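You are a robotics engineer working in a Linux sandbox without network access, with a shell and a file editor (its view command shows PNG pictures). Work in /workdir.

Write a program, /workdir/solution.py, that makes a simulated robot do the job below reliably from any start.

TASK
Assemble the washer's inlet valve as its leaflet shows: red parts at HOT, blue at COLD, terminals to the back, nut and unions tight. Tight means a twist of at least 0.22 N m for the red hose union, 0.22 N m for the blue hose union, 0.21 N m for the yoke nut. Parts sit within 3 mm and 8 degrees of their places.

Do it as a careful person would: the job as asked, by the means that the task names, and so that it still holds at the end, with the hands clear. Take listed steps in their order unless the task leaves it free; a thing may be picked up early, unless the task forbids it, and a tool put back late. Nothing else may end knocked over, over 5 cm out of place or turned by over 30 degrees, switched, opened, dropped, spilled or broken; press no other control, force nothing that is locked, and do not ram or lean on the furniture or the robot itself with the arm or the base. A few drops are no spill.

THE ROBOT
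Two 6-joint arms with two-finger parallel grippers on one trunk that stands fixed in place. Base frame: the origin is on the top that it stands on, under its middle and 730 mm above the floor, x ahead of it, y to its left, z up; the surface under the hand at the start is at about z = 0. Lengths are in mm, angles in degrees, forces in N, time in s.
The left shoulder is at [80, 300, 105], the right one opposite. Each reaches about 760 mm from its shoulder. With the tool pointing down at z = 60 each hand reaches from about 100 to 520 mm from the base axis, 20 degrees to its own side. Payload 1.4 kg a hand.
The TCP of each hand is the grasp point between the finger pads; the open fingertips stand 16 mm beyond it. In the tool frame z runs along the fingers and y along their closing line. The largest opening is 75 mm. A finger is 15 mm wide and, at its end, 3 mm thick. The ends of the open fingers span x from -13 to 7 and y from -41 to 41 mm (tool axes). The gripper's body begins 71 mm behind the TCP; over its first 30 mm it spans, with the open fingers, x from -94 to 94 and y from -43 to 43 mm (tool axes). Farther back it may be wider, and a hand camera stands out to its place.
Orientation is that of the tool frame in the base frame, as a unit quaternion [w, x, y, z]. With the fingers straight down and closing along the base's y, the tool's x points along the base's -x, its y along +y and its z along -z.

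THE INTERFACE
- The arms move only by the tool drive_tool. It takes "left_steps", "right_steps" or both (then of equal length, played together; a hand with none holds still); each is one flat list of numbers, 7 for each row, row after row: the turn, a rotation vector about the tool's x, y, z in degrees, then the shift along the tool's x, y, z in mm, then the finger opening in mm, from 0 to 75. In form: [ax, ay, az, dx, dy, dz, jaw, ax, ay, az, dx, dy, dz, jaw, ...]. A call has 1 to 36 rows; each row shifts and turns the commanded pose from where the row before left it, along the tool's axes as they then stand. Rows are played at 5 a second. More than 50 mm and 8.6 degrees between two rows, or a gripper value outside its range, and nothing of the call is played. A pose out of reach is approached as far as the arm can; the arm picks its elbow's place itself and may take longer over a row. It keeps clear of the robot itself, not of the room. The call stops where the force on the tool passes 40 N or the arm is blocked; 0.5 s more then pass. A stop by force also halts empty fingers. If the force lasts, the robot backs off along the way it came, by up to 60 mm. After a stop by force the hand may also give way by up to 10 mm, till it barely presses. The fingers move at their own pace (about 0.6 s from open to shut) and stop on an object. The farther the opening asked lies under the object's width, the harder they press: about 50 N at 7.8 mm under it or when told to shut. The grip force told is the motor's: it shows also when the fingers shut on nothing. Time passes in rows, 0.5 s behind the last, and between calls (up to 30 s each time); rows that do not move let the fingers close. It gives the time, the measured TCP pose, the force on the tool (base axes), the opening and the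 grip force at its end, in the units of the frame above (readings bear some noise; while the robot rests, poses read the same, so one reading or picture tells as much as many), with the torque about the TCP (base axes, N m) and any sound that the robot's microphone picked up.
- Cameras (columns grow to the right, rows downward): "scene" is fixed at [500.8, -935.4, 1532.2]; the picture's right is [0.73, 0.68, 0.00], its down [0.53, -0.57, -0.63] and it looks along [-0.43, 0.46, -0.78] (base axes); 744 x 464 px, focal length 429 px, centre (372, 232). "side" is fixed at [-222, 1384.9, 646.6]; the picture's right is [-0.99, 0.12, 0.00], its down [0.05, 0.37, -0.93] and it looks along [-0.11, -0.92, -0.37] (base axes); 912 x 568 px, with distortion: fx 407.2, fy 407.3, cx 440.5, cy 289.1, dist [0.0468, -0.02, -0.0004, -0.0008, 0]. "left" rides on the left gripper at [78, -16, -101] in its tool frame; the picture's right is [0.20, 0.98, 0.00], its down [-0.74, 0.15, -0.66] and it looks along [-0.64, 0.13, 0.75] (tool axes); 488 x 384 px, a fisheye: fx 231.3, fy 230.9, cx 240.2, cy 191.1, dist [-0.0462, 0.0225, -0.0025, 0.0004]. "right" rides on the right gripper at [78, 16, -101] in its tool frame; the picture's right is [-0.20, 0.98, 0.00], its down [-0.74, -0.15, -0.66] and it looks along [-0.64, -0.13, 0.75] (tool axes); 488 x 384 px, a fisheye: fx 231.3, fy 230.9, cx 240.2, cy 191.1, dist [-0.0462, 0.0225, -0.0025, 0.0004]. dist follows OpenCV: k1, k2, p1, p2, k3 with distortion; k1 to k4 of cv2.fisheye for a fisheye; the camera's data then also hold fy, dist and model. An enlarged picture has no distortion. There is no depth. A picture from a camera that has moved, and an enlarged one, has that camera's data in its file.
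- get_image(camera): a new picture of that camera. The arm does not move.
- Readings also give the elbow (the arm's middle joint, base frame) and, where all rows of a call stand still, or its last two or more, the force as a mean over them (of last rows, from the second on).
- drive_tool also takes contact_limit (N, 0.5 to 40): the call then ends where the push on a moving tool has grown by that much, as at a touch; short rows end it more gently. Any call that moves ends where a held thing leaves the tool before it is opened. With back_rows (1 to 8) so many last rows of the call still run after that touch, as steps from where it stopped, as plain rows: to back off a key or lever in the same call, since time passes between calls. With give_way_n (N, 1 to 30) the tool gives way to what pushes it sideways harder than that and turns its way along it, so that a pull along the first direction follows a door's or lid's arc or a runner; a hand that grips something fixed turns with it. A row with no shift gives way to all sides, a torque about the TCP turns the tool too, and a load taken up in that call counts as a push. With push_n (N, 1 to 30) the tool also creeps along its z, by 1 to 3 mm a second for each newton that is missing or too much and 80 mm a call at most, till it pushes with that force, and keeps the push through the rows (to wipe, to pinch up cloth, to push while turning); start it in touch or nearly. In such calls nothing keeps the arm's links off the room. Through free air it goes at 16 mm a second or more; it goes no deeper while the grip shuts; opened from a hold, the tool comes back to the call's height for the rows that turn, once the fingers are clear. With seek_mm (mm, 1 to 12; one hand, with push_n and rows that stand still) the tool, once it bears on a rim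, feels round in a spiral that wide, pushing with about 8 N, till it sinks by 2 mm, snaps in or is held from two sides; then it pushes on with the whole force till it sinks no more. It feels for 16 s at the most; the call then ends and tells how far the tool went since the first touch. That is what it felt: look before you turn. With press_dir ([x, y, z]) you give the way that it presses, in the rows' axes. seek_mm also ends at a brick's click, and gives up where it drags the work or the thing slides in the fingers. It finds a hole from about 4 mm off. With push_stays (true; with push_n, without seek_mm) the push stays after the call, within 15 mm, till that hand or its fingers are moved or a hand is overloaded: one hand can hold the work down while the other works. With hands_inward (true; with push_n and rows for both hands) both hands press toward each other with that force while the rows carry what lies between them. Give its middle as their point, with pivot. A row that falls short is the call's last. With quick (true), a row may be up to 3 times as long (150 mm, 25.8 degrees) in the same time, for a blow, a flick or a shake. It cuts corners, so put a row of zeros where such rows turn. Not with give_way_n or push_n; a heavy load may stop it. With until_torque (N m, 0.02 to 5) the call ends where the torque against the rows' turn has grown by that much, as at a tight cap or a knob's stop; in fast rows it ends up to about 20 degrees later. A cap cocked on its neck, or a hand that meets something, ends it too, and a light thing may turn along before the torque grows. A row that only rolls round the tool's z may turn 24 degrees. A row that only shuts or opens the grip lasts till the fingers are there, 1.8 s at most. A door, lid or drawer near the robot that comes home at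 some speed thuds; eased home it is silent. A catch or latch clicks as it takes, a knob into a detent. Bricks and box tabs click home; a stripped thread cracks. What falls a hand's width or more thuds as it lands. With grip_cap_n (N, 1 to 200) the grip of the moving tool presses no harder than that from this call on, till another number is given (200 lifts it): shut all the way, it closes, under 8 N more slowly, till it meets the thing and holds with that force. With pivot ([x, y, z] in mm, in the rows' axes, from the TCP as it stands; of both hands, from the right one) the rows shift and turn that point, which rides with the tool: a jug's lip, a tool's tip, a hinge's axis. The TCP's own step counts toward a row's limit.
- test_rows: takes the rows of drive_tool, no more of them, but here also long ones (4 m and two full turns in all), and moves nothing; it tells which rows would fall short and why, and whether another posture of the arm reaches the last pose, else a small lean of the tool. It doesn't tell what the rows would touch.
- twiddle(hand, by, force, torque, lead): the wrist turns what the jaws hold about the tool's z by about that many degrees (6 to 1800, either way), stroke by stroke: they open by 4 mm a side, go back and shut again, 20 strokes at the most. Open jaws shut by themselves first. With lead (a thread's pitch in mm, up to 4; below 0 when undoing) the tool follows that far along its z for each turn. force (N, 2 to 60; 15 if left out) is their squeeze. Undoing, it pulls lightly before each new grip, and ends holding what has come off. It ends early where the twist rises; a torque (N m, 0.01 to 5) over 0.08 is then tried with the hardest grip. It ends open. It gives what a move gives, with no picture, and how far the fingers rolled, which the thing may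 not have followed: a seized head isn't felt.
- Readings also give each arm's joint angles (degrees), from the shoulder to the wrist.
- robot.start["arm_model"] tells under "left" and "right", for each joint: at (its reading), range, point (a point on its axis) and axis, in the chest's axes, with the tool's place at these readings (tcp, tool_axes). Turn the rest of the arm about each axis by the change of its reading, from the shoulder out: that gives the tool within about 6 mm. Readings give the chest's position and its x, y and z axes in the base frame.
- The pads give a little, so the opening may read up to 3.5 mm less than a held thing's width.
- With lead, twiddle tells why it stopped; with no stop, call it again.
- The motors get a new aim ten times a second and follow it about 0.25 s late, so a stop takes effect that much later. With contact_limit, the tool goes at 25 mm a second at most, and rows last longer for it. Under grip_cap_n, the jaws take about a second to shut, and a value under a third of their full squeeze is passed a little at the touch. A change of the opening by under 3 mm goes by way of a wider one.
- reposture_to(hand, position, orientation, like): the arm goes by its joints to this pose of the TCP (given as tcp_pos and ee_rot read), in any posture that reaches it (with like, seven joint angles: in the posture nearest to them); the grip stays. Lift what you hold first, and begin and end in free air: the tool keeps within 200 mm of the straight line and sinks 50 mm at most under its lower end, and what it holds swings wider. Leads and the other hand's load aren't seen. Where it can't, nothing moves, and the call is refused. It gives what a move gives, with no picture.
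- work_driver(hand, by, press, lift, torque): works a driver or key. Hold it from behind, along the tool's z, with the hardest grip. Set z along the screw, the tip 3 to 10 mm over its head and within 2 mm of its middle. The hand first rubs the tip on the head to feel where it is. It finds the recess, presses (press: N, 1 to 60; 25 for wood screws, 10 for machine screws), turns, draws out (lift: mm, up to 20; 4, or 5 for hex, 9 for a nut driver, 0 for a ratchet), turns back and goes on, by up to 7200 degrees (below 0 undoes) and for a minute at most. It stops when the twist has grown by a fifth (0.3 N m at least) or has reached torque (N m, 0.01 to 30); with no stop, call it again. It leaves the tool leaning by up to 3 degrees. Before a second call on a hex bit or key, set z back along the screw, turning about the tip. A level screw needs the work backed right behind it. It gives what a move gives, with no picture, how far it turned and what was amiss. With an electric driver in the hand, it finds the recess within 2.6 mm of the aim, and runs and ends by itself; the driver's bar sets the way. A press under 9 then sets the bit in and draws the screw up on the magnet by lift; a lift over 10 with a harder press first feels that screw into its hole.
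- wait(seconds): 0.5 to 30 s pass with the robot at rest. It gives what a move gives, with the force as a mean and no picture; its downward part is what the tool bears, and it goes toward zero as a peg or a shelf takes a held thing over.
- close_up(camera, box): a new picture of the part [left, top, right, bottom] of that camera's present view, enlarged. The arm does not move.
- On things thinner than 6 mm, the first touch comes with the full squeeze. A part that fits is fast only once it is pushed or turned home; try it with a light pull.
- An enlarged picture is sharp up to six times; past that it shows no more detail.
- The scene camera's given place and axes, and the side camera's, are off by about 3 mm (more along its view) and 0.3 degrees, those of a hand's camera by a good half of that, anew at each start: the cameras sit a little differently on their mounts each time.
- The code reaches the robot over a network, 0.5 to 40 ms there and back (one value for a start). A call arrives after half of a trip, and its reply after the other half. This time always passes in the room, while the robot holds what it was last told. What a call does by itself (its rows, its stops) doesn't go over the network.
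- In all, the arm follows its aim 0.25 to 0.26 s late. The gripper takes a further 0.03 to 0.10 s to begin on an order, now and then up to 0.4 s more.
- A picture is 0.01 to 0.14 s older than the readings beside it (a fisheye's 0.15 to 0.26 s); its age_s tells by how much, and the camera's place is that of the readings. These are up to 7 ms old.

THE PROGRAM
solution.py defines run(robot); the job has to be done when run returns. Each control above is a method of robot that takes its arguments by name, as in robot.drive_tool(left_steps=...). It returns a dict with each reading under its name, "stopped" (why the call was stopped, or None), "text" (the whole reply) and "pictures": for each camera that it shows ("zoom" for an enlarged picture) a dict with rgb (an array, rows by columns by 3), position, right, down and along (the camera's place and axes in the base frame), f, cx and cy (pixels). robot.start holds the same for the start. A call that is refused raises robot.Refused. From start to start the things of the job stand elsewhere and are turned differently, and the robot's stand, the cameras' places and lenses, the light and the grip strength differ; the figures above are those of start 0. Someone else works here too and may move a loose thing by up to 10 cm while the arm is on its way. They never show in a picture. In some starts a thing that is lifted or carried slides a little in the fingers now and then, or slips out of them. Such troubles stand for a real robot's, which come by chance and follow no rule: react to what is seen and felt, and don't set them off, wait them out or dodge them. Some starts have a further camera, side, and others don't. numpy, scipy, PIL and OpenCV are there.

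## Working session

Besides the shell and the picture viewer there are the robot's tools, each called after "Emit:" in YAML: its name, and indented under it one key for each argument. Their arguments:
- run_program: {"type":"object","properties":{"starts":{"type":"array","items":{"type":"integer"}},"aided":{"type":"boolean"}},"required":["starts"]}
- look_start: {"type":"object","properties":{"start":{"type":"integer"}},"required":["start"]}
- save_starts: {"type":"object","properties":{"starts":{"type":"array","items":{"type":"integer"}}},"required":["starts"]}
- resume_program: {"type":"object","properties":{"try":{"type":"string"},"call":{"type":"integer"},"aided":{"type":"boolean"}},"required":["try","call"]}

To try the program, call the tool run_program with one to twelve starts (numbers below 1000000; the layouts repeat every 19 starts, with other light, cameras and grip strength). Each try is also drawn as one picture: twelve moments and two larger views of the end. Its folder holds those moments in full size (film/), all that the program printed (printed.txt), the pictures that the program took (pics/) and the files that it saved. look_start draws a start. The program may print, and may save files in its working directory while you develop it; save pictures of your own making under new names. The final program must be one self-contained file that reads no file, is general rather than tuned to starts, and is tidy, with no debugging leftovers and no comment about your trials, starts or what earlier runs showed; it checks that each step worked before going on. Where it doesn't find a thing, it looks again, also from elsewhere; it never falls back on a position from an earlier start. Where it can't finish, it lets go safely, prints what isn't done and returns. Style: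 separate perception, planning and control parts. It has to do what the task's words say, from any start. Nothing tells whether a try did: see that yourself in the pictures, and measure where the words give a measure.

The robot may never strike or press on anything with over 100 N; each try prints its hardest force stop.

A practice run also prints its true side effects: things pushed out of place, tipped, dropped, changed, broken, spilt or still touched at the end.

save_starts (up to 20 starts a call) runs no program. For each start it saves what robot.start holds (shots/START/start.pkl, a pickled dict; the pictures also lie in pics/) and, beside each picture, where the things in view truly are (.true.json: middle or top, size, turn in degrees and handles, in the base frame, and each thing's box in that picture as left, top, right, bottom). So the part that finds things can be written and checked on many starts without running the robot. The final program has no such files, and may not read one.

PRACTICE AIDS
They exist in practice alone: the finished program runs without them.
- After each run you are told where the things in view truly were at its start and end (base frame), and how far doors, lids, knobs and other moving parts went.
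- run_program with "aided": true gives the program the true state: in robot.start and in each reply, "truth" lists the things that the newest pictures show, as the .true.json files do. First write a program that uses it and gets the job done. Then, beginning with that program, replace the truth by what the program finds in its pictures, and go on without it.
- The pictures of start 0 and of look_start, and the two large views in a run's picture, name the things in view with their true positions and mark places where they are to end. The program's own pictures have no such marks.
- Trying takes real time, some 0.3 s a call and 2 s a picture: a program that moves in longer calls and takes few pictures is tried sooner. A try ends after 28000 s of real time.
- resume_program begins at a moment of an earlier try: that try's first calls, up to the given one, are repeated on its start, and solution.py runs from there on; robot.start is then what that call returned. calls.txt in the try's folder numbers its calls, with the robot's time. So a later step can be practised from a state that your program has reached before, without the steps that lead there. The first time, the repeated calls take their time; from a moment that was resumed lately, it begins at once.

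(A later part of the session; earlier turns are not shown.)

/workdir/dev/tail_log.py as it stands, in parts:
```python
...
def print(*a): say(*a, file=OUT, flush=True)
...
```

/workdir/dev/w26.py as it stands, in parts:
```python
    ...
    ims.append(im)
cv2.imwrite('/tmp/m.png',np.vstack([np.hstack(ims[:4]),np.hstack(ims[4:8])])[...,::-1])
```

Emit:
run_program:
  starts: [190,194,202,204,206,207,208,197,205,193,198,200]

```text
start 190: the program ran to its end; ended at 1523 s after 1076 calls; force stops 0; side effects: none; picture: runs/040_start190/film.png
truly, at the start (base frame, mm): diaphragm middle [455.0, 284.0, 20.0], turned -36.0 degrees; plunger middle [325.0, 370.0, 26.0], turned 4.0 degrees; plunger guide middle [389.0, 226.0, 35.0], turned 58.0 degrees; red coil middle [423.0, -367.0, 29.0], turned 56.0 degrees; strainer middle [501.0, 231.0, 28.0], turned -145.0 degrees; hose washer middle [289.0, 210.0, 22.0], turned -90.0 degrees; plunger middle [219.0, -300.0, 26.0], turned -147.0 degrees; plunger guide middle [503.0, -315.0, 35.0], turned -152.0 degrees; blue coil middle [401.0, 397.0, 29.0], turned 174.0 degrees; strainer middle [300.0, -319.0, 28.0], turned -165.0 degrees; hose washer middle [289.0, -170.0, 22.0], turned -90.0 degrees; coil yoke middle [279.0, 95.0, 22.0], turned -90.0 degrees; red hose union middle [409.0, -291.0, 35.0], turned -130.0 degrees; blue hose union middle [195.0, 231.0, 28.0], turned 125.0 degrees; yoke nut middle [275.0, -17.0, 21.0], turned -105.0 degrees; valve body middle [422.0, 20.0, 60.0], turned -90.0 degrees
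truly, at the end (base frame, mm): diaphragm middle [451.0, 60.0, 48.0], turned -42.0 degrees; plunger middle [451.0, 61.0, 62.0], turned -48.0 degrees; plunger guide middle [452.0, 61.0, 71.0], turned 63.0 degrees; red coil middle [460.0, 61.0, 69.0], turned -91.0 degrees; strainer middle [390.0, 66.0, 64.0], turned -162.0 degrees; hose washer middle [391.0, 65.0, 72.0], turned -122.0 degrees; plunger guide middle [450.0, -20.0, 71.0], turned -135.0 degrees; blue coil middle [458.0, -20.0, 69.0], turned -93.0 degrees; strainer middle [390.0, -25.0, 64.0], turned -91.0 degrees; coil yoke middle [450.0, 21.0, 88.0], turned -92.0 degrees; red hose union middle [391.0, 66.0, 82.0], turned 12.0 degrees; blue hose union middle [390.0, -24.0, 82.0], turned 48.0 degrees; yoke nut middle [450.0, 20.0, 99.0], turned -151.0 degrees; dryer ball middle [282.0, -611.0, 26.0], turned -176.0 degrees; dryer ball middle [360.0, -652.0, 26.0], turned -35.0 degrees; dryer ball middle [287.0, -697.0, 26.0], turned 137.0 degrees
coil at HOT: it does not sit in its place
The valve is assembled.

start 194: the program ran to its end; ended at 1338 s after 862 calls; force stops 0; side effects: none; picture: runs/040_start194/film.png
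truly, at the start (base frame, mm): diaphragm middle [226.0, 158.0, 20.0], turned 113.0 degrees; plunger middle [299.0, 161.0, 26.0], turned -87.0 degrees; plunger guide middle [537.0, 300.0, 35.0], turned -112.0 degrees; red coil middle [189.0, -215.0, 17.0], turned -65.0 degrees; strainer middle [201.0, 39.0, 16.0], turned 8.0 degrees; hose washer middle [289.0, 110.0, 22.0], turned -90.0 degrees; diaphragm middle [535.0, -369.0, 20.0], turned -168.0 degrees; plunger middle [528.0, -205.0, 26.0], turned 36.0 degrees; plunger guide middle [300.0, -416.0, 35.0], turned -30.0 degrees; blue coil middle [439.0, 328.0, 29.0], turned 129.0 degrees; strainer middle [217.0, -101.0, 28.0], turned -53.0 degrees; hose washer middle [289.0, -270.0, 22.0], turned -90.0 degrees; coil yoke middle [279.0, -5.0, 22.0], turned -90.0 degrees; red hose union middle [364.0, -405.0, 35.0], turned -70.0 degrees; blue hose union middle [252.0, 229.0, 35.0], turned 88.0 degrees; yoke nut middle [313.0, -155.0, 21.0], turned -105.0 degrees
truly, at the end (base frame, mm): diaphragm middle [450.0, -40.0, 48.0], turned 108.0 degrees; plunger middle [450.0, -40.0, 62.0], turned -154.0 degrees; plunger guide middle [451.0, -40.0, 71.0], turned -159.0 degrees; red coil middle [459.0, -40.0, 69.0], turned -92.0 degrees; strainer middle [390.0, -34.0, 64.0], turned -26.0 degrees; hose washer middle [390.0, -35.0, 72.0], turned -109.0 degrees; plunger middle [450.0, -119.0, 62.0], turned -165.0 degrees; plunger guide middle [450.0, -120.0, 71.0], turned 13.0 degrees; blue coil middle [458.0, -120.0, 69.0], turned -92.0 degrees; strainer middle [390.0, -125.0, 64.0], turned -105.0 degrees; coil yoke middle [450.0, -80.0, 88.0], turned -91.0 degrees; red hose union middle [390.0, -35.0, 82.0], turned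 20.0 degrees; blue hose union middle [390.0, -125.0, 82.0], turned 111.0 degrees; yoke nut middle [450.0, -80.0, 99.0], turned 179.0 degrees; dryer ball middle [282.0, -711.0, 26.0], turned -176.0 degrees; inlet valve board middle [379.0, -80.0, 12.0], turned -90.0 degrees
The valve is assembled.

start 202: the program ran to its end; ended at 1258 s after 853 calls; force stops 0; side effects: none; picture: runs/040_start202/film.png
truly, at the start (base frame, mm): diaphragm middle [330.0, 328.0, 20.0], turned 116.0 degrees; plunger middle [367.0, 183.0, 26.0], turned 169.0 degrees; plunger guide middle [394.0, 364.0, 35.0], turned -109.0 degrees; red coil middle [468.0, -249.0, 29.0], turned -130.0 degrees; strainer middle [484.0, 332.0, 28.0], turned 120.0 degrees; hose washer middle [239.0, 210.0, 22.0], turned -90.0 degrees; diaphragm middle [354.0, -379.0, 20.0], turned 18.0 degrees; plunger middle [368.0, -327.0, 26.0], turned -175.0 degrees; plunger guide middle [229.0, -298.0, 35.0], turned -14.0 degrees; blue coil middle [316.0, 404.0, 29.0], turned 126.0 degrees; strainer middle [231.0, -34.0, 28.0], turned 167.0 degrees; hose washer middle [239.0, -170.0, 22.0], turned -90.0 degrees; coil yoke middle [229.0, 95.0, 22.0], turned -90.0 degrees; red hose union middle [201.0, -235.0, 35.0], turned 10.0 degrees; blue hose union middle [192.0, 356.0, 35.0], turned 28.0 degrees; yoke nut middle [169.0, -32.0, 21.0], turned -35.0 degrees
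truly, at the end (base frame, mm): diaphragm middle [400.0, 60.0, 48.0], turned -94.0 degrees; plunger middle [400.0, 60.0, 62.0], turned -174.0 degrees; plunger guide middle [400.0, 59.0, 71.0], turned -136.0 degrees; red coil middle [408.0, 59.0, 69.0], turned -92.0 degrees; strainer middle [339.0, 65.0, 64.0], turned 56.0 degrees; hose washer middle [339.0, 65.0, 72.0], turned -153.0 degrees; diaphragm middle [399.0, -20.0, 48.0], turned 80.0 degrees; plunger middle [400.0, -21.0, 62.0], turned -146.0 degrees; plunger guide middle [400.0, -20.0, 71.0], turned 43.0 degrees; blue coil middle [408.0, -21.0, 69.0], turned -92.0 degrees; strainer middle [340.0, -25.0, 64.0], turned 152.0 degrees; coil yoke middle [400.0, 19.0, 88.0], turned -91.0 degrees; red hose union middle [339.0, 65.0, 82.0], turned 32.0 degrees; blue hose union middle [339.0, -25.0, 82.0], turned -41.0 degrees; yoke nut middle [399.0, 20.0, 99.0], turned -9.0 degrees; dryer ball middle [232.0, -611.0, 26.0], turned -176.0 degrees
coil at COLD: it does not sit in its place
The valve is assembled.

start 204: the program ran to its end; ended at 1469 s after 976 calls; force stops 1, the hardest at 40 N; side effects: none; picture: runs/040_start204/film.png
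truly, at the start (base frame, mm): diaphragm middle [236.0, 370.0, 20.0], turned -2.0 degrees; plunger middle [247.0, 284.0, 26.0], turned -22.0 degrees; plunger guide middle [565.0, 341.0, 23.0], turned -62.0 degrees; red coil middle [219.0, 11.0, 29.0], turned 85.0 degrees; strainer middle [473.0, 268.0, 28.0], turned 42.0 degrees; hose washer middle [289.0, 260.0, 22.0], turned -90.0 degrees; diaphragm middle [275.0, -27.0, 20.0], turned 94.0 degrees; plunger middle [402.0, -256.0, 26.0], turned 66.0 degrees; plunger guide middle [515.0, -214.0, 35.0], turned 77.0 degrees; blue coil middle [365.0, 407.0, 29.0], turned 54.0 degrees; strainer middle [498.0, -334.0, 28.0], turned 171.0 degrees; hose washer middle [289.0, -120.0, 22.0], turned -90.0 degrees; coil yoke middle [279.0, 145.0, 22.0], turned -90.0 degrees; red hose union middle [298.0, -175.0, 35.0], turned 39.0 degrees; blue hose union middle [193.0, 279.0, 28.0], turned -17.0 degrees; yoke nut middle [221.0, -74.0, 21.0], turned 85.0 degrees
truly, at the end (base frame, mm): diaphragm middle [451.0, 109.0, 48.0], turned -63.0 degrees; plunger middle [451.0, 109.0, 62.0], turned -66.0 degrees; plunger guide middle [452.0, 109.0, 71.0], turned -18.0 degrees; red coil middle [460.0, 108.0, 69.0], turned -92.0 degrees; strainer middle [391.0, 114.0, 64.0], turned 14.0 degrees; hose washer middle [391.0, 114.0, 72.0], turned -30.0 degrees; diaphragm middle [449.0, 29.0, 48.0], turned 84.0 degrees; plunger middle [450.0, 29.0, 62.0], turned 81.0 degrees; plunger guide middle [450.0, 29.0, 71.0], turned 110.0 degrees; blue coil middle [457.0, 28.0, 69.0], turned -92.0 degrees; strainer middle [390.0, 24.0, 64.0], turned -145.0 degrees; hose washer middle [389.0, 25.0, 72.0], turned -115.0 degrees; coil yoke middle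 [450.0, 68.0, 88.0], turned -92.0 degrees; red hose union middle [390.0, 114.0, 82.0], turned 147.0 degrees; blue hose union middle [390.0, 24.0, 82.0], turned -161.0 degrees; yoke nut middle [450.0, 69.0, 99.0], turned 119.0 degrees
coil at HOT: it is not where it was
yoke nut: it does not sit in its place
hose union at COLD: stopped in row 1 (left hand): the force on the tool passed its limit at 40 N (the readings are from after the stop); the commanded pose is now the measured one
The valve is assembled.

start 206: the program ran to its end; ended at 1633 s after 1067 calls; force stops 0; side effects: none; picture: runs/040_start206/film.png
truly, at the start (base frame, mm): diaphragm middle [541.0, 274.0, 20.0], turned -13.0 degrees; plunger guide middle [355.0, 234.0, 35.0], turned -105.0 degrees; red coil middle [323.0, -331.0, 29.0], turned -102.0 degrees; strainer middle [364.0, 380.0, 28.0], turned -74.0 degrees; hose washer middle [289.0, 210.0, 22.0], turned -90.0 degrees; diaphragm middle [578.0, -312.0, 8.0], turned 34.0 degrees; plunger guide middle [497.0, -182.0, 35.0], turned -92.0 degrees; blue coil middle [184.0, 152.0, 17.0], turned 169.0 degrees; strainer middle [332.0, -216.0, 28.0], turned 112.0 degrees; hose washer middle [289.0, -170.0, 22.0], turned -90.0 degrees; coil yoke middle [279.0, 95.0, 22.0], turned -90.0 degrees; red hose union middle [272.0, -220.0, 35.0], turned -168.0 degrees; blue hose union middle [248.0, 364.0, 35.0], turned 126.0 degrees; yoke nut middle [307.0, -60.0, 21.0], turned -54.0 degrees; valve body middle [422.0, 20.0, 60.0], turned -90.0 degrees; inlet valve board middle [379.0, 20.0, 12.0], turned -90.0 degrees
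truly, at the end (base frame, mm): diaphragm middle [451.0, 59.0, 48.0], turned -89.0 degrees; plunger guide middle [451.0, 58.0, 71.0], turned -81.0 degrees; red coil middle [459.0, 57.0, 69.0], turned -91.0 degrees; strainer middle [391.0, 64.0, 64.0], turned -117.0 degrees; hose washer middle [391.0, 64.0, 72.0], turned -104.0 degrees; diaphragm middle [450.0, -21.0, 48.0], turned 104.0 degrees; plunger guide middle [450.0, -22.0, 71.0], turned -91.0 degrees; blue coil middle [457.0, -22.0, 69.0], turned -91.0 degrees; strainer middle [391.0, -26.0, 64.0], turned 144.0 degrees; coil yoke middle [451.0, 18.0, 88.0], turned -92.0 degrees; red hose union middle [390.0, 64.0, 82.0], turned -82.0 degrees; blue hose union middle [390.0, -26.0, 82.0], turned 48.0 degrees; yoke nut middle [450.0, 19.0, 99.0], turned 45.0 degrees; dryer ball middle [282.0, -611.0, 26.0], turned -176.0 degrees; dryer ball middle [360.0, -652.0, 26.0], turned -35.0 degrees; dryer ball middle [287.0, -697.0, 26.0], turned 137.0 degrees
coil at HOT: it slipped out of the fingers
yoke nut: a move is out of reach
The valve is assembled.

start 207: the program ran to its end; ended at 1426 s after 958 calls; force stops 0; side effects: none; picture: runs/040_start207/film.png
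truly, at the start (base frame, mm): diaphragm middle [512.0, 168.0, 20.0], turned -108.0 degrees; plunger middle [530.0, 117.0, 26.0], turned -143.0 degrees; plunger guide middle [318.0, 216.0, 35.0], turned -21.0 degrees; red coil middle [350.0, -192.0, 29.0], turned -119.0 degrees; strainer middle [553.0, 236.0, 16.0], turned -90.0 degrees; hose washer middle [289.0, 160.0, 22.0], turned -90.0 degrees; diaphragm middle [333.0, -359.0, 20.0], turned -102.0 degrees; plunger middle [528.0, -387.0, 26.0], turned -16.0 degrees; plunger guide middle [227.0, -237.0, 35.0], turned 59.0 degrees; blue coil middle [198.0, -11.0, 26.0], turned -59.0 degrees; strainer middle [429.0, -302.0, 28.0], turned 38.0 degrees; hose washer middle [289.0, -220.0, 22.0], turned -90.0 degrees; coil yoke middle [279.0, 45.0, 22.0], turned -90.0 degrees; red hose union middle [363.0, -280.0, 35.0], turned -127.0 degrees; blue hose union middle [231.0, 199.0, 35.0], turned 27.0 degrees; yoke nut middle [184.0, -121.0, 9.0], turned 38.0 degrees
truly, at the end (base frame, mm): diaphragm middle [450.0, 10.0, 48.0], turned -120.0 degrees; plunger middle [451.0, 10.0, 62.0], turned -155.0 degrees; plunger guide middle [450.0, 10.0, 71.0], turned 26.0 degrees; red coil middle [458.0, 10.0, 69.0], turned -90.0 degrees; strainer middle [389.0, 15.0, 64.0], turned -105.0 degrees; hose washer middle [389.0, 15.0, 72.0], turned -124.0 degrees; diaphragm middle [450.0, -70.0, 48.0], turned -69.0 degrees; plunger middle [450.0, -70.0, 62.0], turned 14.0 degrees; plunger guide middle [451.0, -71.0, 71.0], turned -33.0 degrees; blue coil middle [458.0, -71.0, 69.0], turned -89.0 degrees; strainer middle [390.0, -75.0, 64.0], turned 76.0 degrees; hose washer middle [389.0, -75.0, 72.0], turned -53.0 degrees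; coil yoke middle [450.0, -31.0, 88.0], turned -89.0 degrees; red hose union middle [389.0, 15.0, 82.0], turned -3.0 degrees; blue hose union middle [390.0, -75.0, 82.0], turned 29.0 degrees; yoke nut middle [449.0, -30.0, 99.0], turned -109.0 degrees
The valve is assembled.

start 208: the program ran to its end; ended at 1388 s after 944 calls; force stops 0; side effects: none; picture: runs/040_start208/film.png
truly, at the start (base frame, mm): diaphragm middle [235.0, 75.0, 20.0], turned 153.0 degrees; plunger middle [432.0, 262.0, 26.0], turned -62.0 degrees; plunger guide middle [406.0, 326.0, 35.0], turned -60.0 degrees; red coil middle [495.0, -400.0, 29.0], turned -72.0 degrees; strainer middle [519.0, 112.0, 28.0], turned -102.0 degrees; hose washer middle [289.0, 110.0, 22.0], turned -90.0 degrees; diaphragm middle [202.0, -357.0, 14.0], turned 78.0 degrees; plunger middle [490.0, -247.0, 26.0], turned 126.0 degrees; plunger guide middle [422.0, -363.0, 35.0], turned 105.0 degrees; blue coil middle [327.0, 299.0, 29.0], turned 175.0 degrees; strainer middle [312.0, -465.0, 28.0], turned -178.0 degrees; hose washer middle [289.0, -270.0, 22.0], turned -90.0 degrees; coil yoke middle [279.0, -5.0, 22.0], turned -90.0 degrees; red hose union middle [392.0, -435.0, 35.0], turned 80.0 degrees; blue hose union middle [335.0, 177.0, 35.0], turned 59.0 degrees; yoke nut middle [285.0, -181.0, 21.0], turned 93.0 degrees
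truly, at the end (base frame, mm): diaphragm middle [450.0, -40.0, 48.0], turned 167.0 degrees; plunger middle [450.0, -40.0, 62.0], turned -74.0 degrees; plunger guide middle [450.0, -40.0, 71.0], turned -116.0 degrees; red coil middle [458.0, -41.0, 69.0], turned -92.0 degrees; strainer middle [390.0, -35.0, 64.0], turned -137.0 degrees; hose washer middle [390.0, -34.0, 72.0], turned -136.0 degrees; plunger guide middle [449.0, -120.0, 71.0], turned 133.0 degrees; blue coil middle [456.0, -121.0, 69.0], turned -92.0 degrees; coil yoke middle [450.0, -80.0, 88.0], turned -90.0 degrees; red hose union middle [389.0, -35.0, 82.0], turned -130.0 degrees; blue hose union middle [389.0, -125.0, 82.0], turned 53.0 degrees; yoke nut middle [449.0, -80.0, 99.0], turned 5.0 degrees; dryer ball middle [282.0, -711.0, 26.0], turned -176.0 degrees; inlet valve board middle [379.0, -80.0, 12.0], turned -90.0 degrees; valve body middle [422.0, -80.0, 60.0], turned -90.0 degrees; dryer ball middle [360.0, -752.0, 26.0], turned -35.0 degrees
diaphragm at COLD: it is not where it was
The valve is assembled.

start 197: the program ran to its end; ended at 2112 s after 1551 calls; force stops 0; side effects: none; picture: runs/040_start197/film.png
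truly, at the start (base frame, mm): diaphragm middle [492.0, 388.0, 20.0], turned 32.0 degrees; plunger middle [335.0, 374.0, 26.0], turned 54.0 degrees; plunger guide middle [169.0, 201.0, 13.0], turned -103.0 degrees; red coil middle [511.0, -341.0, 29.0], turned -62.0 degrees; strainer middle [561.0, 256.0, 16.0], turned 17.0 degrees; hose washer middle [289.0, 210.0, 22.0], turned -90.0 degrees; diaphragm middle [386.0, -134.0, 20.0], turned 7.0 degrees; plunger middle [257.0, -195.0, 26.0], turned -179.0 degrees; plunger guide middle [435.0, -370.0, 35.0], turned 57.0 degrees; blue coil middle [297.0, -62.0, 29.0], turned -9.0 degrees; strainer middle [241.0, -129.0, 28.0], turned -145.0 degrees; hose washer middle [289.0, -170.0, 22.0], turned -90.0 degrees; coil yoke middle [279.0, 95.0, 22.0], turned -90.0 degrees; red hose union middle [339.0, -273.0, 35.0], turned -12.0 degrees; blue hose union middle [134.0, 347.0, 15.0], turned -48.0 degrees; yoke nut middle [193.0, -73.0, 9.0], turned -111.0 degrees
truly, at the end (base frame, mm): diaphragm middle [451.0, 59.0, 48.0], turned -13.0 degrees; plunger middle [451.0, 59.0, 62.0], turned 28.0 degrees; plunger guide middle [451.0, 59.0, 71.0], turned 100.0 degrees; red coil middle [459.0, 58.0, 69.0], turned -92.0 degrees; strainer middle [390.0, 64.0, 64.0], turned -8.0 degrees; hose washer middle [390.0, -25.0, 72.0], turned -76.0 degrees; plunger guide middle [450.0, -21.0, 71.0], turned 100.0 degrees; blue coil middle [458.0, -21.0, 69.0], turned -92.0 degrees; coil yoke middle [450.0, 19.0, 88.0], turned -91.0 degrees; red hose union middle [390.0, 65.0, 82.0], turned 41.0 degrees; blue hose union middle [390.0, -25.0, 82.0], turned -149.0 degrees; yoke nut middle [450.0, 20.0, 99.0], turned -59.0 degrees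; dryer ball middle [282.0, -611.0, 26.0], turned -176.0 degrees; dryer ball middle [360.0, -652.0, 26.0], turned -35.0 degrees; dryer ball middle [287.0, -697.0, 26.0], turned 137.0 degrees; ball holder middle [109.0, -680.0, 13.0], turned -90.0 degrees
plunger at COLD: it slipped out of the fingers
washer at HOT: the strainer under it is out of place
hose union at COLD: there is no way to take it
hose union at COLD: something is in the way of the fingers
hose union at COLD: something is in the way of the fingers
hose union at COLD: something is in the way of the fingers
hose union at COLD: something is in the way of the fingers
hose union at COLD: something is in the way of the fingers
The valve is assembled.

start 205: the program ran to its end; ended at 1591 s after 1007 calls; force stops 0; side effects: none; picture: runs/040_start205/film.png
truly, at the start (base frame, mm): diaphragm middle [204.0, 126.0, 14.0], turned -97.0 degrees; plunger middle [460.0, 434.0, 26.0], turned 77.0 degrees; plunger guide middle [591.0, 304.0, 13.0], turned -81.0 degrees; red coil middle [406.0, -179.0, 29.0], turned 161.0 degrees; strainer middle [176.0, 324.0, 8.0], turned -90.0 degrees; hose washer middle [289.0, 210.0, 22.0], turned -90.0 degrees; diaphragm middle [352.0, -265.0, 20.0], turned -79.0 degrees; plunger middle [349.0, -162.0, 26.0], turned -98.0 degrees; plunger guide middle [241.0, -110.0, 35.0], turned -25.0 degrees; blue coil middle [480.0, 181.0, 29.0], turned 17.0 degrees; strainer middle [306.0, -205.0, 28.0], turned 101.0 degrees; hose washer middle [289.0, -170.0, 22.0], turned -90.0 degrees; coil yoke middle [279.0, 95.0, 22.0], turned -90.0 degrees; red hose union middle [225.0, -253.0, 35.0], turned 45.0 degrees; blue hose union middle [195.0,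 262.0, 28.0], turned -163.0 degrees; yoke nut middle [300.0, -17.0, 21.0], turned -81.0 degrees
truly, at the end (base frame, mm): diaphragm middle [450.0, 59.0, 48.0], turned -18.0 degrees; plunger middle [451.0, 59.0, 62.0], turned 47.0 degrees; plunger guide middle [451.0, 59.0, 71.0], turned -68.0 degrees; red coil middle [458.0, 58.0, 69.0], turned -91.0 degrees; strainer middle [390.0, 65.0, 64.0], turned 105.0 degrees; hose washer middle [390.0, -25.0, 72.0], turned -102.0 degrees; diaphragm middle [450.0, -21.0, 48.0], turned -6.0 degrees; plunger guide middle [451.0, -21.0, 71.0], turned -21.0 degrees; blue coil middle [459.0, -21.0, 69.0], turned -92.0 degrees; coil yoke middle [451.0, 19.0, 88.0], turned -90.0 degrees; red hose union middle [390.0, 64.0, 82.0], turned -128.0 degrees; blue hose union middle [390.0, -26.0, 82.0], turned 50.0 degrees; yoke nut middle [450.0, 19.0, 99.0], turned -90.0 degrees; dryer ball middle [282.0, -611.0, 26.0], turned -176.0 degrees; dryer ball middle [360.0, -652.0, 26.0], turned -35.0 degrees; dryer ball middle [287.0, -697.0, 26.0], turned 137.0 degrees
The valve is assembled.

start 193: the program ran to its end; ended at 1491 s after 976 calls; force stops 0; side effects: none; picture: runs/040_start193/film.png
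truly, at the start (base frame, mm): diaphragm middle [520.0, 190.0, 20.0], turned -179.0 degrees; plunger middle [333.0, 254.0, 26.0], turned -38.0 degrees; plunger guide middle [175.0, 30.0, 13.0], turned -116.0 degrees; red coil middle [348.0, -261.0, 29.0], turned -90.0 degrees; strainer middle [497.0, 270.0, 28.0], turned 7.0 degrees; hose washer middle [289.0, 110.0, 22.0], turned -90.0 degrees; diaphragm middle [479.0, -476.0, 20.0], turned -22.0 degrees; plunger middle [399.0, -427.0, 26.0], turned 53.0 degrees; plunger guide middle [566.0, -380.0, 23.0], turned -11.0 degrees; blue coil middle [188.0, 213.0, 22.0], turned -157.0 degrees; strainer middle [292.0, -390.0, 28.0], turned -73.0 degrees; hose washer middle [289.0, -270.0, 22.0], turned -90.0 degrees; coil yoke middle [279.0, -5.0, 22.0], turned -90.0 degrees; red hose union middle [263.0, -447.0, 35.0], turned 141.0 degrees; blue hose union middle [195.0, 126.0, 28.0], turned 56.0 degrees; yoke nut middle [239.0, -137.0, 21.0], turned 177.0 degrees
truly, at the end (base frame, mm): diaphragm middle [451.0, -40.0, 48.0], turned 133.0 degrees; plunger middle [451.0, -40.0, 62.0], turned -26.0 degrees; plunger guide middle [451.0, -40.0, 71.0], turned 147.0 degrees; red coil middle [459.0, -41.0, 69.0], turned -93.0 degrees; strainer middle [390.0, -34.0, 64.0], turned -43.0 degrees; hose washer middle [390.0, -34.0, 72.0], turned -123.0 degrees; diaphragm middle [449.0, -121.0, 48.0], turned 25.0 degrees; plunger middle [449.0, -121.0, 62.0], turned 74.0 degrees; plunger guide middle [449.0, -121.0, 71.0], turned -13.0 degrees; blue coil middle [456.0, -122.0, 69.0], turned -93.0 degrees; strainer middle [389.0, -125.0, 64.0], turned -13.0 degrees; coil yoke middle [450.0, -81.0, 88.0], turned -92.0 degrees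; red hose union middle [390.0, -35.0, 82.0], turned -49.0 degrees; blue hose union middle [390.0, -125.0, 82.0], turned -10.0 degrees; yoke nut middle [450.0, -80.0, 99.0], turned 59.0 degrees; dryer ball middle [282.0, -711.0, 26.0], turned -176.0 degrees
plunger guide at HOT: the grip failed
The valve is assembled.

start 198: the program ran to its end; ended at 1617 s after 1124 calls; force stops 0; side effects: none; picture: runs/040_start198/film.png
truly, at the start (base frame, mm): diaphragm middle [231.0, 232.0, 20.0], turned 20.0 degrees; plunger middle [424.0, 328.0, 26.0], turned 61.0 degrees; plunger guide middle [426.0, 393.0, 35.0], turned -24.0 degrees; red coil middle [400.0, -315.0, 29.0], turned -104.0 degrees; strainer middle [234.0, 325.0, 28.0], turned -31.0 degrees; hose washer middle [289.0, 210.0, 22.0], turned -90.0 degrees; diaphragm middle [409.0, -128.0, 20.0], turned 103.0 degrees; plunger middle [315.0, -115.0, 26.0], turned -43.0 degrees; plunger guide middle [533.0, -235.0, 35.0], turned -97.0 degrees; blue coil middle [181.0, 60.0, 20.0], turned 126.0 degrees; strainer middle [224.0, -280.0, 28.0], turned 134.0 degrees; hose washer middle [289.0, -170.0, 22.0], turned -90.0 degrees; coil yoke middle [279.0, 95.0, 22.0], turned -90.0 degrees; red hose union middle [296.0, -333.0, 35.0], turned 86.0 degrees; blue hose union middle [390.0, 269.0, 35.0], turned -15.0 degrees; yoke nut middle [201.0, -167.0, 14.0], turned -86.0 degrees
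truly, at the end (base frame, mm): diaphragm middle [450.0, 60.0, 48.0], turned 81.0 degrees; plunger middle [450.0, 61.0, 62.0], turned 47.0 degrees; plunger guide middle [451.0, 61.0, 71.0], turned -54.0 degrees; red coil middle [459.0, 60.0, 69.0], turned -93.0 degrees; strainer middle [389.0, 65.0, 64.0], turned -121.0 degrees; hose washer middle [389.0, 66.0, 72.0], turned -127.0 degrees; diaphragm middle [449.0, -20.0, 48.0], turned 141.0 degrees; plunger guide middle [449.0, -20.0, 71.0], turned -58.0 degrees; blue coil middle [456.0, -20.0, 69.0], turned -92.0 degrees; strainer middle [389.0, -25.0, 64.0], turned -147.0 degrees; coil yoke middle [450.0, 20.0, 88.0], turned -92.0 degrees; red hose union middle [390.0, 65.0, 82.0], turned 130.0 degrees; blue hose union middle [390.0, -25.0, 82.0], turned 44.0 degrees; yoke nut middle [450.0, 20.0, 99.0], turned 15.0 degrees; dryer ball middle [282.0, -611.0, 26.0], turned -176.0 degrees; dryer ball middle [360.0, -652.0, 26.0], turned -35.0 degrees
The valve is assembled.

start 200: the program ran to its end; ended at 1430 s after 936 calls; force stops 0; side effects: none; picture: runs/040_start200/film.png
truly, at the start (base frame, mm): diaphragm middle [517.0, 352.0, 11.0], turned -39.0 degrees; plunger middle [286.0, 262.0, 26.0], turned -26.0 degrees; plunger guide middle [140.0, 154.0, 23.0], turned -137.0 degrees; red coil middle [266.0, -349.0, 29.0], turned -90.0 degrees; strainer middle [236.0, 278.0, 28.0], turned 158.0 degrees; hose washer middle [239.0, 160.0, 22.0], turned -90.0 degrees; diaphragm middle [282.0, -187.0, 20.0], turned 159.0 degrees; plunger middle [463.0, -198.0, 26.0], turned 134.0 degrees; plunger guide middle [208.0, -278.0, 35.0], turned 23.0 degrees; blue coil middle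 [406.0, 300.0, 29.0], turned -63.0 degrees; strainer middle [476.0, -164.0, 28.0], turned -52.0 degrees; hose washer middle [239.0, -220.0, 22.0], turned -90.0 degrees; coil yoke middle [229.0, 45.0, 22.0], turned -90.0 degrees; red hose union middle [329.0, -385.0, 35.0], turned -176.0 degrees; blue hose union middle [412.0, 198.0, 35.0], turned 36.0 degrees; yoke nut middle [209.0, -160.0, 21.0], turned 106.0 degrees
truly, at the end (base frame, mm): diaphragm middle [400.0, 10.0, 48.0], turned 170.0 degrees; plunger middle [400.0, 10.0, 62.0], turned 3.0 degrees; plunger guide middle [401.0, 10.0, 71.0], turned 175.0 degrees; red coil middle [409.0, 10.0, 69.0], turned -93.0 degrees; strainer middle [340.0, 15.0, 64.0], turned 157.0 degrees; hose washer middle [341.0, 16.0, 72.0], turned -101.0 degrees; diaphragm middle [399.0, -70.0, 48.0], turned -30.0 degrees; plunger middle [399.0, -70.0, 62.0], turned 157.0 degrees; plunger guide middle [399.0, -70.0, 71.0], turned 48.0 degrees; blue coil middle [406.0, -70.0, 69.0], turned -92.0 degrees; strainer middle [340.0, -75.0, 64.0], turned -2.0 degrees; hose washer middle [340.0, -75.0, 72.0], turned -125.0 degrees; coil yoke middle [400.0, -29.0, 88.0], turned -91.0 degrees; red hose union middle [340.0, 15.0, 82.0], turned -30.0 degrees; blue hose union middle [339.0, -75.0, 82.0], turned -9.0 degrees; yoke nut middle [400.0, -30.0, 99.0], turned 132.0 degrees
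plunger guide at COLD: it is not where it was
The valve is assembled.
```

```bash
cd /workdir; ls runs/040_start204 | head; cat dev/twist.py; head -c 1500 runs/040_start204/calls.txt; grep -n "stopped\|force on" runs/040_start204/calls.txt | head
```

```text
calls.txt
film
film.png
pics
printed.txt
solution.py
import sys,glob,re
for f in sorted(sum([glob.glob(f'/workdir/runs/{p}_*/out.txt') for p in sys.argv[1:]],[])):
    cur=None;T=[];out=[]
    for l in open(f):
        m=re.match(r'\s+swivel (\S+) -> (\S+) twist (\S+)',l)
        if l.startswith('=='): T=[];cur=l[3:]
        elif m: T.append((float(m[1]),float(m[2]),float(m[3])))
        elif l.startswith('   seated') and ('nut' in cur or 'union' in cur):
            tot=-sum(b for a,b,c in T if a<0)
            out.append(f'{tot:.0f}deg '+' '.join(f'{c:.2f}({b:.0f})' for a,b,c in T[-4:]))
    print(f.split('/')[-2][-2:],' | '.join(out))
1 3.0 s drive_tool
2 3.0 s close_up
3 4.6 s drive_tool
4 4.6 s close_up
5 6.5 s drive_tool
6 6.5 s close_up
7 8.7 s drive_tool
8 8.7 s close_up
9 10.4 s drive_tool
10 10.4 s close_up
11 14.1 s drive_tool
12 14.1 s close_up
13 16.1 s drive_tool
14 16.1 s close_up
15 17.9 s drive_tool
16 17.9 s close_up
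17 21.8 s drive_tool
18 25.0 s drive_tool
19 25.0 s close_up
20 26.6 s drive_tool
21 26.6 s close_up
22 28.7 s drive_tool
23 28.7 s close_up
24 30.7 s drive_tool
25 30.7 s close_up
26 33.1 s drive_tool
27 33.1 s close_up
28 35.3 s drive_tool
29 35.3 s close_up
30 38.9 s drive_tool
31 38.9 s close_up
32 40.7 s drive_tool
33 40.7 s close_up
34 46.1 s drive_tool
35 46.9 s drive_tool
36 49.2 s drive_tool
37 49.2 s close_up
38 51.6 s drive_tool
39 52.4 s drive_tool
40 55.6 s drive_tool
41 55.6 s close_up
42 58.8 s drive_tool
43 62.7 s drive_tool
44 62.7 s close_up
45 62.9 s close_up
46 63.9 s close_up
47 73.2 s close_up
48 75.8 s close_up
49 76.7 s close_up
50 78.9 s close_up
51 79.2 s close_up
52 81.3 s close_up
53 83.8 s close_up
54 84.0 s close_up
55 85.3 s close_up
56 86.8 s close_up
57 87.1 s close_up
58 87.3 s close_up
59 91.5 s drive_tool
60 91.5 s close_up
61 91.8 s close_up
62 93.5 s close_up
63 95.6 s close_up
64 97.4 s close_up
65 97.7 s close_up
66 98.1 s close_up
67 101.0 s drive_tool
68 101.0 s close_up
69 101.3 s close_up
70 104.7 s close_up
71 104.9 s close_up
72 107.1 s close_up
73 111.7 s drive_tool
74 111.7 s close_up
75 111.7 s close_up
76 112.0 s close_up
77 117.
```

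View /workdir/runs/040_start197/film.png

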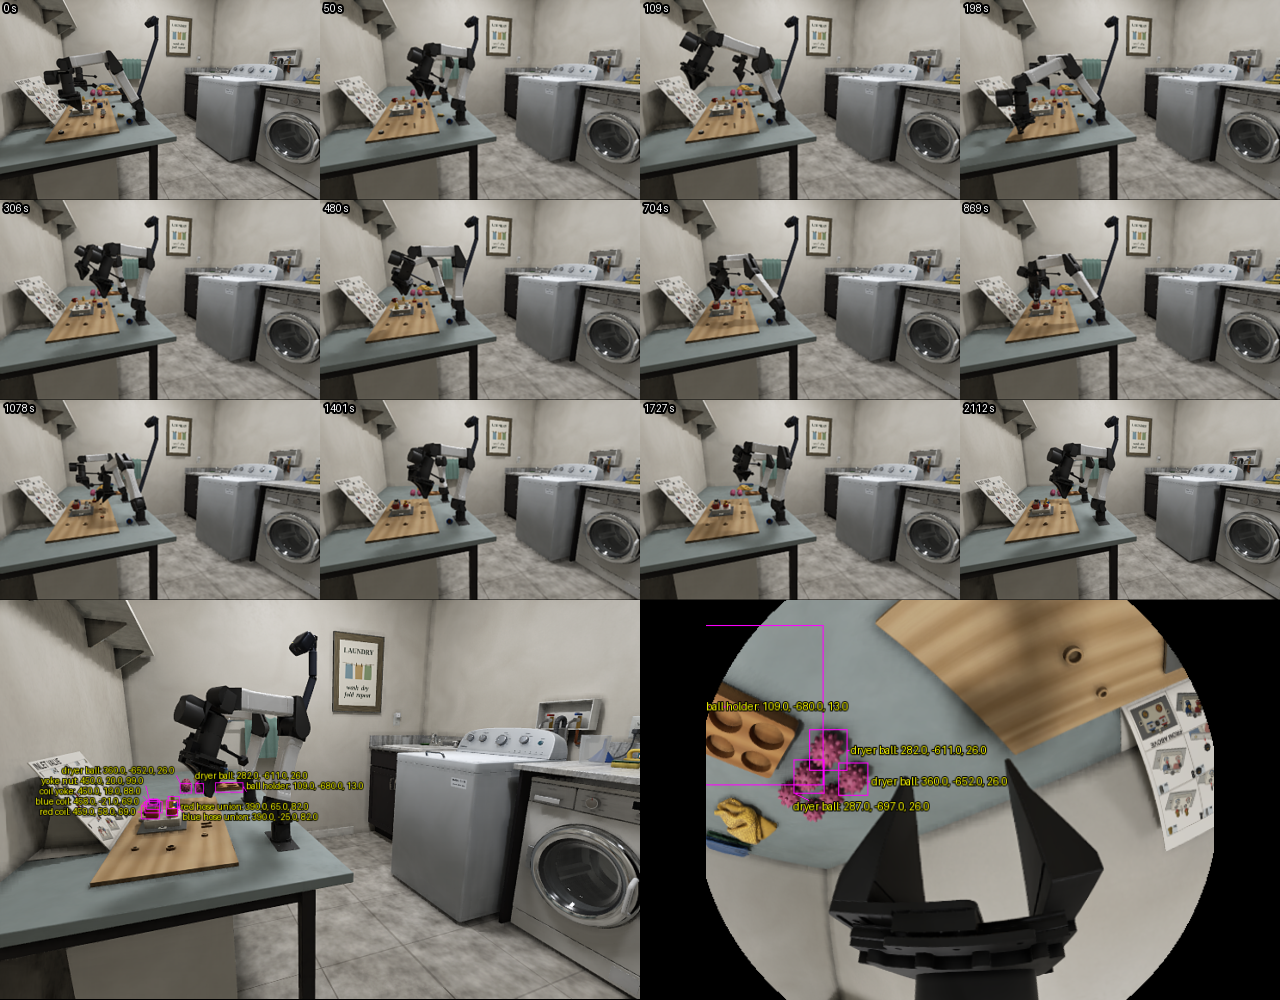

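```bash
cd /workdir; cat dev/show.py; cat dev/tail_log.py; cat dev/x6.py; ls runs/040_start197/pics | wc -l; ls runs/040_start197/pics | tail -5; cat runs/040_start197/pics/$(ls runs/040_start197/pics | grep json | tail -1)
```

```text
from lib import *
# show.py run/i,j:k run/... [-c cols] [-s size] [-n]
A=sys.argv[1:];opt=lambda f,d:int(A[A.index(f)+1]) if f in A else d
SH={k.name:k.shape for k in KINDS};SH['valve']=VALVE
ims=[];lab=[]
for arg in [a for a in A if 'start' in a]:
    run,_,ids=arg.partition('/');L=load_log(run)['log']
    if not ids:
        print(' '.join(f"{i}:{e['tag']}"+('/'+e['fits'][-1][0].split()[-1][:5] if e.get('fits') else '') for i,e in enumerate(L)));continue
    for a in ids.split(','):
        for i in (range(*map(int,a.split(':'))) if ':' in a else [int(a)]):
            e=L[i];v=view_of(e)
            im=overlay(v,[(SH[n],v.camera@inverse(cam)@T) for n,T,cam,*_ in e['fits'][-2:] if '-n' not in A])*v.valid[...,None]
            h,w=im.shape[:2];m=min(h,w,560);im=im[(h-m)//2:(h+m)//2,(w-m)//2:(w+m)//2]
            ims.append(im);lab.append(f"{run[-2:]}/{i} {e['tag']} "+' '.join(f'{f[3]:.2f}' for f in e['fits'][-2:]))
if ims: mont(ims,opt('-c',4),size=opt('-s',400),labels=lab)


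# ---- development only ----
import pickle, resource, time, traceback
np.set_printoptions(precision=2, suppress=True, linewidth=170)
LOG, NCALL, CALLS, STACK, T0 = [], [0], [], ['-'], time.time()
say, OUT = print, open('out.txt', 'w')
def print(*a): say(*a, file=OUT, flush=True)
class Spy:
    def __init__(s, robot):
        s.robot, s.start, s.Refused, s.base, s.t = robot, robot.start, robot.Refused, 0, 0
        s.truth = robot.start.get('truth', []); SPY.append(s)
    def __getattr__(s, name):
        def call(**kw):
            NCALL[0] += 1
            s.last = r = getattr(s.robot, name)(**kw)
            if name == 'close_up': ZOOMS[0] += 1
            if 't' in r: s.t = r['t']
            if 'pictures' in r and r['pictures']: s.truth = r.get('truth', [])
            if r.get('stopped'): print('      [%d] stopped:' % (s.base + NCALL[0]), 'touch' if 'as much as was asked' in r['stopped'] else r['stopped'][:110])
            lines = [l for l in r.get('text', '').split('\n') if not l.startswith(('left_', 'right_', 't:', 'chest')) and 'joints allow' not in l and 'stops so far' not in l and l != r.get('stopped')]
            if lines and name not in ('get_image', 'close_up'): print('      [%d]' % (s.base + NCALL[0]), name, ' | '.join(lines)[:300])
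            return r
        return call
SPY, STATION, ZOOMS = [], [], [0]
def info(arm): return f"F {arm.read('contact_force')} M {arm.read('ft_torque')} w {arm.opening} ff {arm.read('finger_force')}"
def wrap_method(cls, name, after=None, before=None, tag=False):
    method = getattr(cls, name)
    def wrapped(self, *a, **k):
        if tag: STACK.append(name)
        try:
            state = before(self, *a, **k) if before else None
            r = method(self, *a, **k)
            if after: after(self, r, state, *a, **k)
            return r
        finally:
            if tag: STACK.pop()
    setattr(cls, name, wrapped)
def _picture(arm, v, _, *a):
    data = dict(list(arm.robot.last['pictures'].values())[0])
    del data['rgb']
    b = STATION[0].bench; o = STATION[0].other(arm)
    LOG.append(dict(zoom=ZOOMS[0] - 1, tag=STACK[-1], data=data, side=arm.side, q=arm.q, opening=arm.opening, mount=arm.mount, tool=arm.tool, call=NCALL[0], t=arm.robot.t,
                    other=(o.q, o.tool, o.opening), valve=b and b.valve, board=b and b.board, leaflet=b and b.leaflet[1], truth=arm.robot.last.get('truth'), args=a, fits=[],
                    things=b and [(t.kind.name, t.pose, t.step and STEPS.index(t.step)) for t in b.things]))
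    v.index = len(LOG) - 1; LOG[-1]['aimed'] = (inverse(arm.tool @ arm.mount) @ v.camera)[:3, 2], np.arctan(v.lens.centre[0] / v.lens.f[0])
wrap_method(Arm, 'close_up', _picture)
wrap_method(Station, '__init__', lambda s, *a: STATION.append(s))
def _line(arm, r, _, goal, *a, **k):
    if STACK[-1] in ('insert', 'set_down', 'screw') or k.get('contact_limit'): print('     line', STACK[-1], difference(arm.tool, goal), info(arm))
wrap_method(Arm, 'line', _line)
wrap_method(Arm, 'squeeze', lambda arm, *a: print('     shut', info(arm)))
wrap_method(Arm, 'swivel', lambda arm, r, T, axis, deg, **k: print('     swivel', round(deg, 1), '->', round(difference(arm.tool, T)[5], 1), 'twist', round(arm.twist_about(axis), 2), info(arm), arm.load and difference(arm.load.pose, axis)[:3]), lambda arm, *a, **k: arm.tool)
_best_fit = best_fit
def best_fit(shape, guess, views, *a):
    f = _best_fit(shape, guess, views, *a)
    name = ([k.name for k in KINDS if k.shape is shape] + ['valve'])[0]
    idx = [getattr(v, 'index', -1) for v in views]
    print('    fit', STACK[-1], name, idx, round(f.score, 2), difference(f.pose, guess))
    for v in views:
        if hasattr(v, 'index'): LOG[v.index]['fits'].append((name, f.pose, v.camera, f.score, idx))
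    return f
_recognise = recognise
def recognise(view, point, kinds, bench, known, hints=None, leeway=10):
    t = time.time(); f = _recognise(view, point, kinds, bench, known, hints, leeway); r = f and (f.kind, f.pose); e = LOG[view.index]; e['found'] = r and (r[0].name, r[1]); e['kinds'] = [k.name for k in kinds]; e['hints'] = hints and hints.pose
    if r: e['fits'].append((r[0].name, r[1], view.camera, f.trust, [view.index]))
    print('    recognise', view.index, point.round(), r and (r[0].name, r[1][:3, 3].round(1), round(tilt(r[1])), round(float(e['fits'][-1][3]), 2)), f'{time.time() - t:.1f}s')
    return f
def _anch(self, arm, part, width, f=Scout.anchored_view):
    c, V = arm.correction, self.bench.valve; v = f(self, arm, part, width)
    print('    anchor', arm.name, v.index, difference(arm.correction @ inverse(c) @ V, V), 'VALVE MOVED %s' % difference(self.bench.valve, V) if V is not self.bench.valve else '')
    return v
Scout.anchored_view = _anch
for _n in ('get_bearings', 'survey', 'examine', 'confirm', 'find_again'): wrap_method(Scout, _n, tag=True)
for _n in ('install', 'check_base', 'recover'): wrap_method(Job, _n, tag=True)
for _n in ('pick', 'check_load', 'set_down', 'insert', 'withdraw', 'screw'): wrap_method(Hands, _n, tag=True)
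def clock(): return f'call {NCALL[0]} t {SPY[0].t} real {time.time() - T0:.0f} cpu {time.process_time():.0f} pics {len(LOG)} MB {resource.getrusage(0).ru_maxrss // 1000}'
def dump(**more):
    pickle.dump(dict(log=LOG, **more), open('log.pkl', 'wb'))
def true_state(*names):
    V = STATION[0].bench.valve
    print('    TRUE', [(t['name'], t['centre'], t['yaw'], t['tilt'], t['foot_top_z']) for t in SPY[0].truth if t['name'] in names and norm(np.array(t['centre']) - V[:3, 3]) < 100])
def _head(job, step): print('==', step.name, clock()); dump()
def _foot(job, r, _, step): print('   seated at', difference(job.bench.fitted(step).pose, job.bench.seat(step))); true_state(step.kind.name, 'valve body')
wrap_method(Job, 'install', _foot, _head)
wrap_method(Job, 'plan', lambda job, tr, _, part, *a: print('   plan', tr.arm.name, 'final' if tr.final else 'staging', 'at', part.pose[:3, 3].round(), 'tilt', round(tilt(part.pose)), 'lean', round(180 - tilt(tr.grip)), 'stroke', tr.stroke, tr.arm.readings_for(part.pose @ tr.grip).round(), tr.arm.readings_for(tr.goal @ tr.grip).round()))
wrap_method(Arm, 'press', lambda arm, r, T, f, **k: print('     press', k or '', difference(arm.tool, T)[:3], info(arm)), lambda arm, f, **k: arm.tool)
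wrap_method(Hands, 'gauge', lambda h, r, _, arm, step: print('    gauge', round(r, 1), difference(arm.load.pose, h.bench.way_in(step, r))[:2], round(tilt(arm.load.pose), 1)))
wrap_method(Arm, 'wriggle', lambda arm, r, T, *a: print('     wriggle', a[0], difference(arm.tool, T)[:3], info(arm)), lambda arm, *a: arm.tool)
wrap_method(Scout, 'survey', lambda s, *a: print('   survey done; missing', [k.name for k in s.bench.missing().elements()], len(s.bench.things), clock()))
_find_leaflet = find_leaflet
def find_leaflet(views, guess):
    f = _find_leaflet(views, guess); print('   leaflet', len(views), f and (round(f.score, 2), difference(f.pose, guess)), clock()); return f
def _probe(hands, r, _, part, step, tr):
    arm = tr.arm; STACK.append('probe')
    for k in range(TODO.get('probe', 0)):
        arm.swivel(hands.bench.seat(step), -2.5, rest=2, **arm.pushing(8))
        if arm.twist_about(hands.bench.seat(step)) > 1.3: break
    STACK.pop()
wrap_method(Hands, 'screw', _probe)
wrap_method(Job, 'skew', lambda job, r, _, arm, coil: (print('   skew', coil.kind.name, round(r, 1), clock()), true_state(coil.kind.name)))
def _disturb(job, step):
    if not TODO.pop('skew', 0): return
    arm = job.scout.look_at_seat(step)
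    coil = job.bench.fitted(step.clamps[int(SPY[0].t * 10) % 2]); job.skew(arm, coil)
    tr = plan_squaring(job.station.arms, job.bench, coil); job.come_over(coil, tr)
    job.hands.turn_back(coil, tr._replace(goal=tr.goal @ spin([12, -12, 7, -18][int(SPY[0].t * 10) % 4]))); job.hands.withdraw(coil.step, tr); coil.pose = tr.goal
wrap_method(Job, 'square_up', None, _disturb, tag=True)
wrap_method(Station, 'reach', lambda s, r, _, arm, tool, *a: r or print('   NO ROUTE', arm.name, arm.q.round(), arm.readings_for(tool).round(), clock()))
_run = run
def run(robot):
    if 'steps' in TODO: Bench.next_step = lambda self: next((STEPS[i] for i in TODO['steps'] if not self.fitted(STEPS[i])), None)
    try: _run(Spy(robot))
    except Exception: print(traceback.format_exc())
    print('end', clock()); dump()
1346
996_zoom.png
997_zoom.json
997_zoom.png
999_zoom.json
999_zoom.png
{"position": [383.1, 240.8, 310.3], "right": [0.6985, 0.6348, 0.3303], "down": [-0.001, -0.4606, 0.8876], "along": [0.7156, -0.6203, -0.3212], "f": 232.8, "cx": 499.1, "cy": 499.1, "age_s": 0.234}
```

```bash
cd /workdir; cat > dev/pics.py <<'P'
# pics.py run a:b[:step] [-c cols] [-s size]: the program's own pictures, with call number and time
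import sys,cv2,numpy as np,os
A=sys.argv[1:];opt=lambda f,d:int(A[A.index(f)+1]) if f in A else d
run='/workdir/runs/'+A[0];calls=[l.split() for l in open(run+'/calls.txt')];z=[c for c in calls if c[3]=='close_up']
names=sorted([f for f in os.listdir(run+'/pics') if f.endswith('zoom.png')],key=lambda f:int(f.split('_')[0]))
if len(A)==1: print(len(z),len(names),names[:3],z[-1]);sys.exit()
ids=[i for a in A[1].split(',') for i in (range(*map(int,a.split(':'))) if ':' in a else [int(a)])];s=opt('-s',200);c=opt('-c',8);ims=[]
for i in ids:
    im=cv2.resize(cv2.imread(run+'/pics/'+names[i]),(s,s),interpolation=cv2.INTER_AREA);cv2.putText(im,f'{i} c{z[i][0]} {z[i][1]}',(2,12),0,0.42,(0,255,255),1);ims.append(im)
ims+=[0*ims[0]]*(-len(ims)%c)
if os.path.exists('/tmp/m.png'): os.remove('/tmp/m.png')
cv2.imwrite('/tmp/m.png',np.vstack([np.hstack(ims[i:i+c]) for i in range(0,len(ims),c)]))
P
python3 dev/pics.py 040_start204; python3 dev/pics.py 040_start197; python3 dev/pics.py 040_start206
```

```text
314 314 ['002_zoom.png', '004_zoom.png', '007_zoom.png'] ['972', '1458.0', 's', 'close_up']
669 669 ['002_zoom.png', '005_zoom.png', '007_zoom.png'] ['1547', '2100.9', 's', 'close_up']
330 330 ['002_zoom.png', '004_zoom.png', '007_zoom.png'] ['1063', '1621.8', 's', 'close_up']
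```

```bash
cd /workdir; python3 dev/pics.py 040_start204 266:314 -c 8 -s 200
```

```text
(no output)
```

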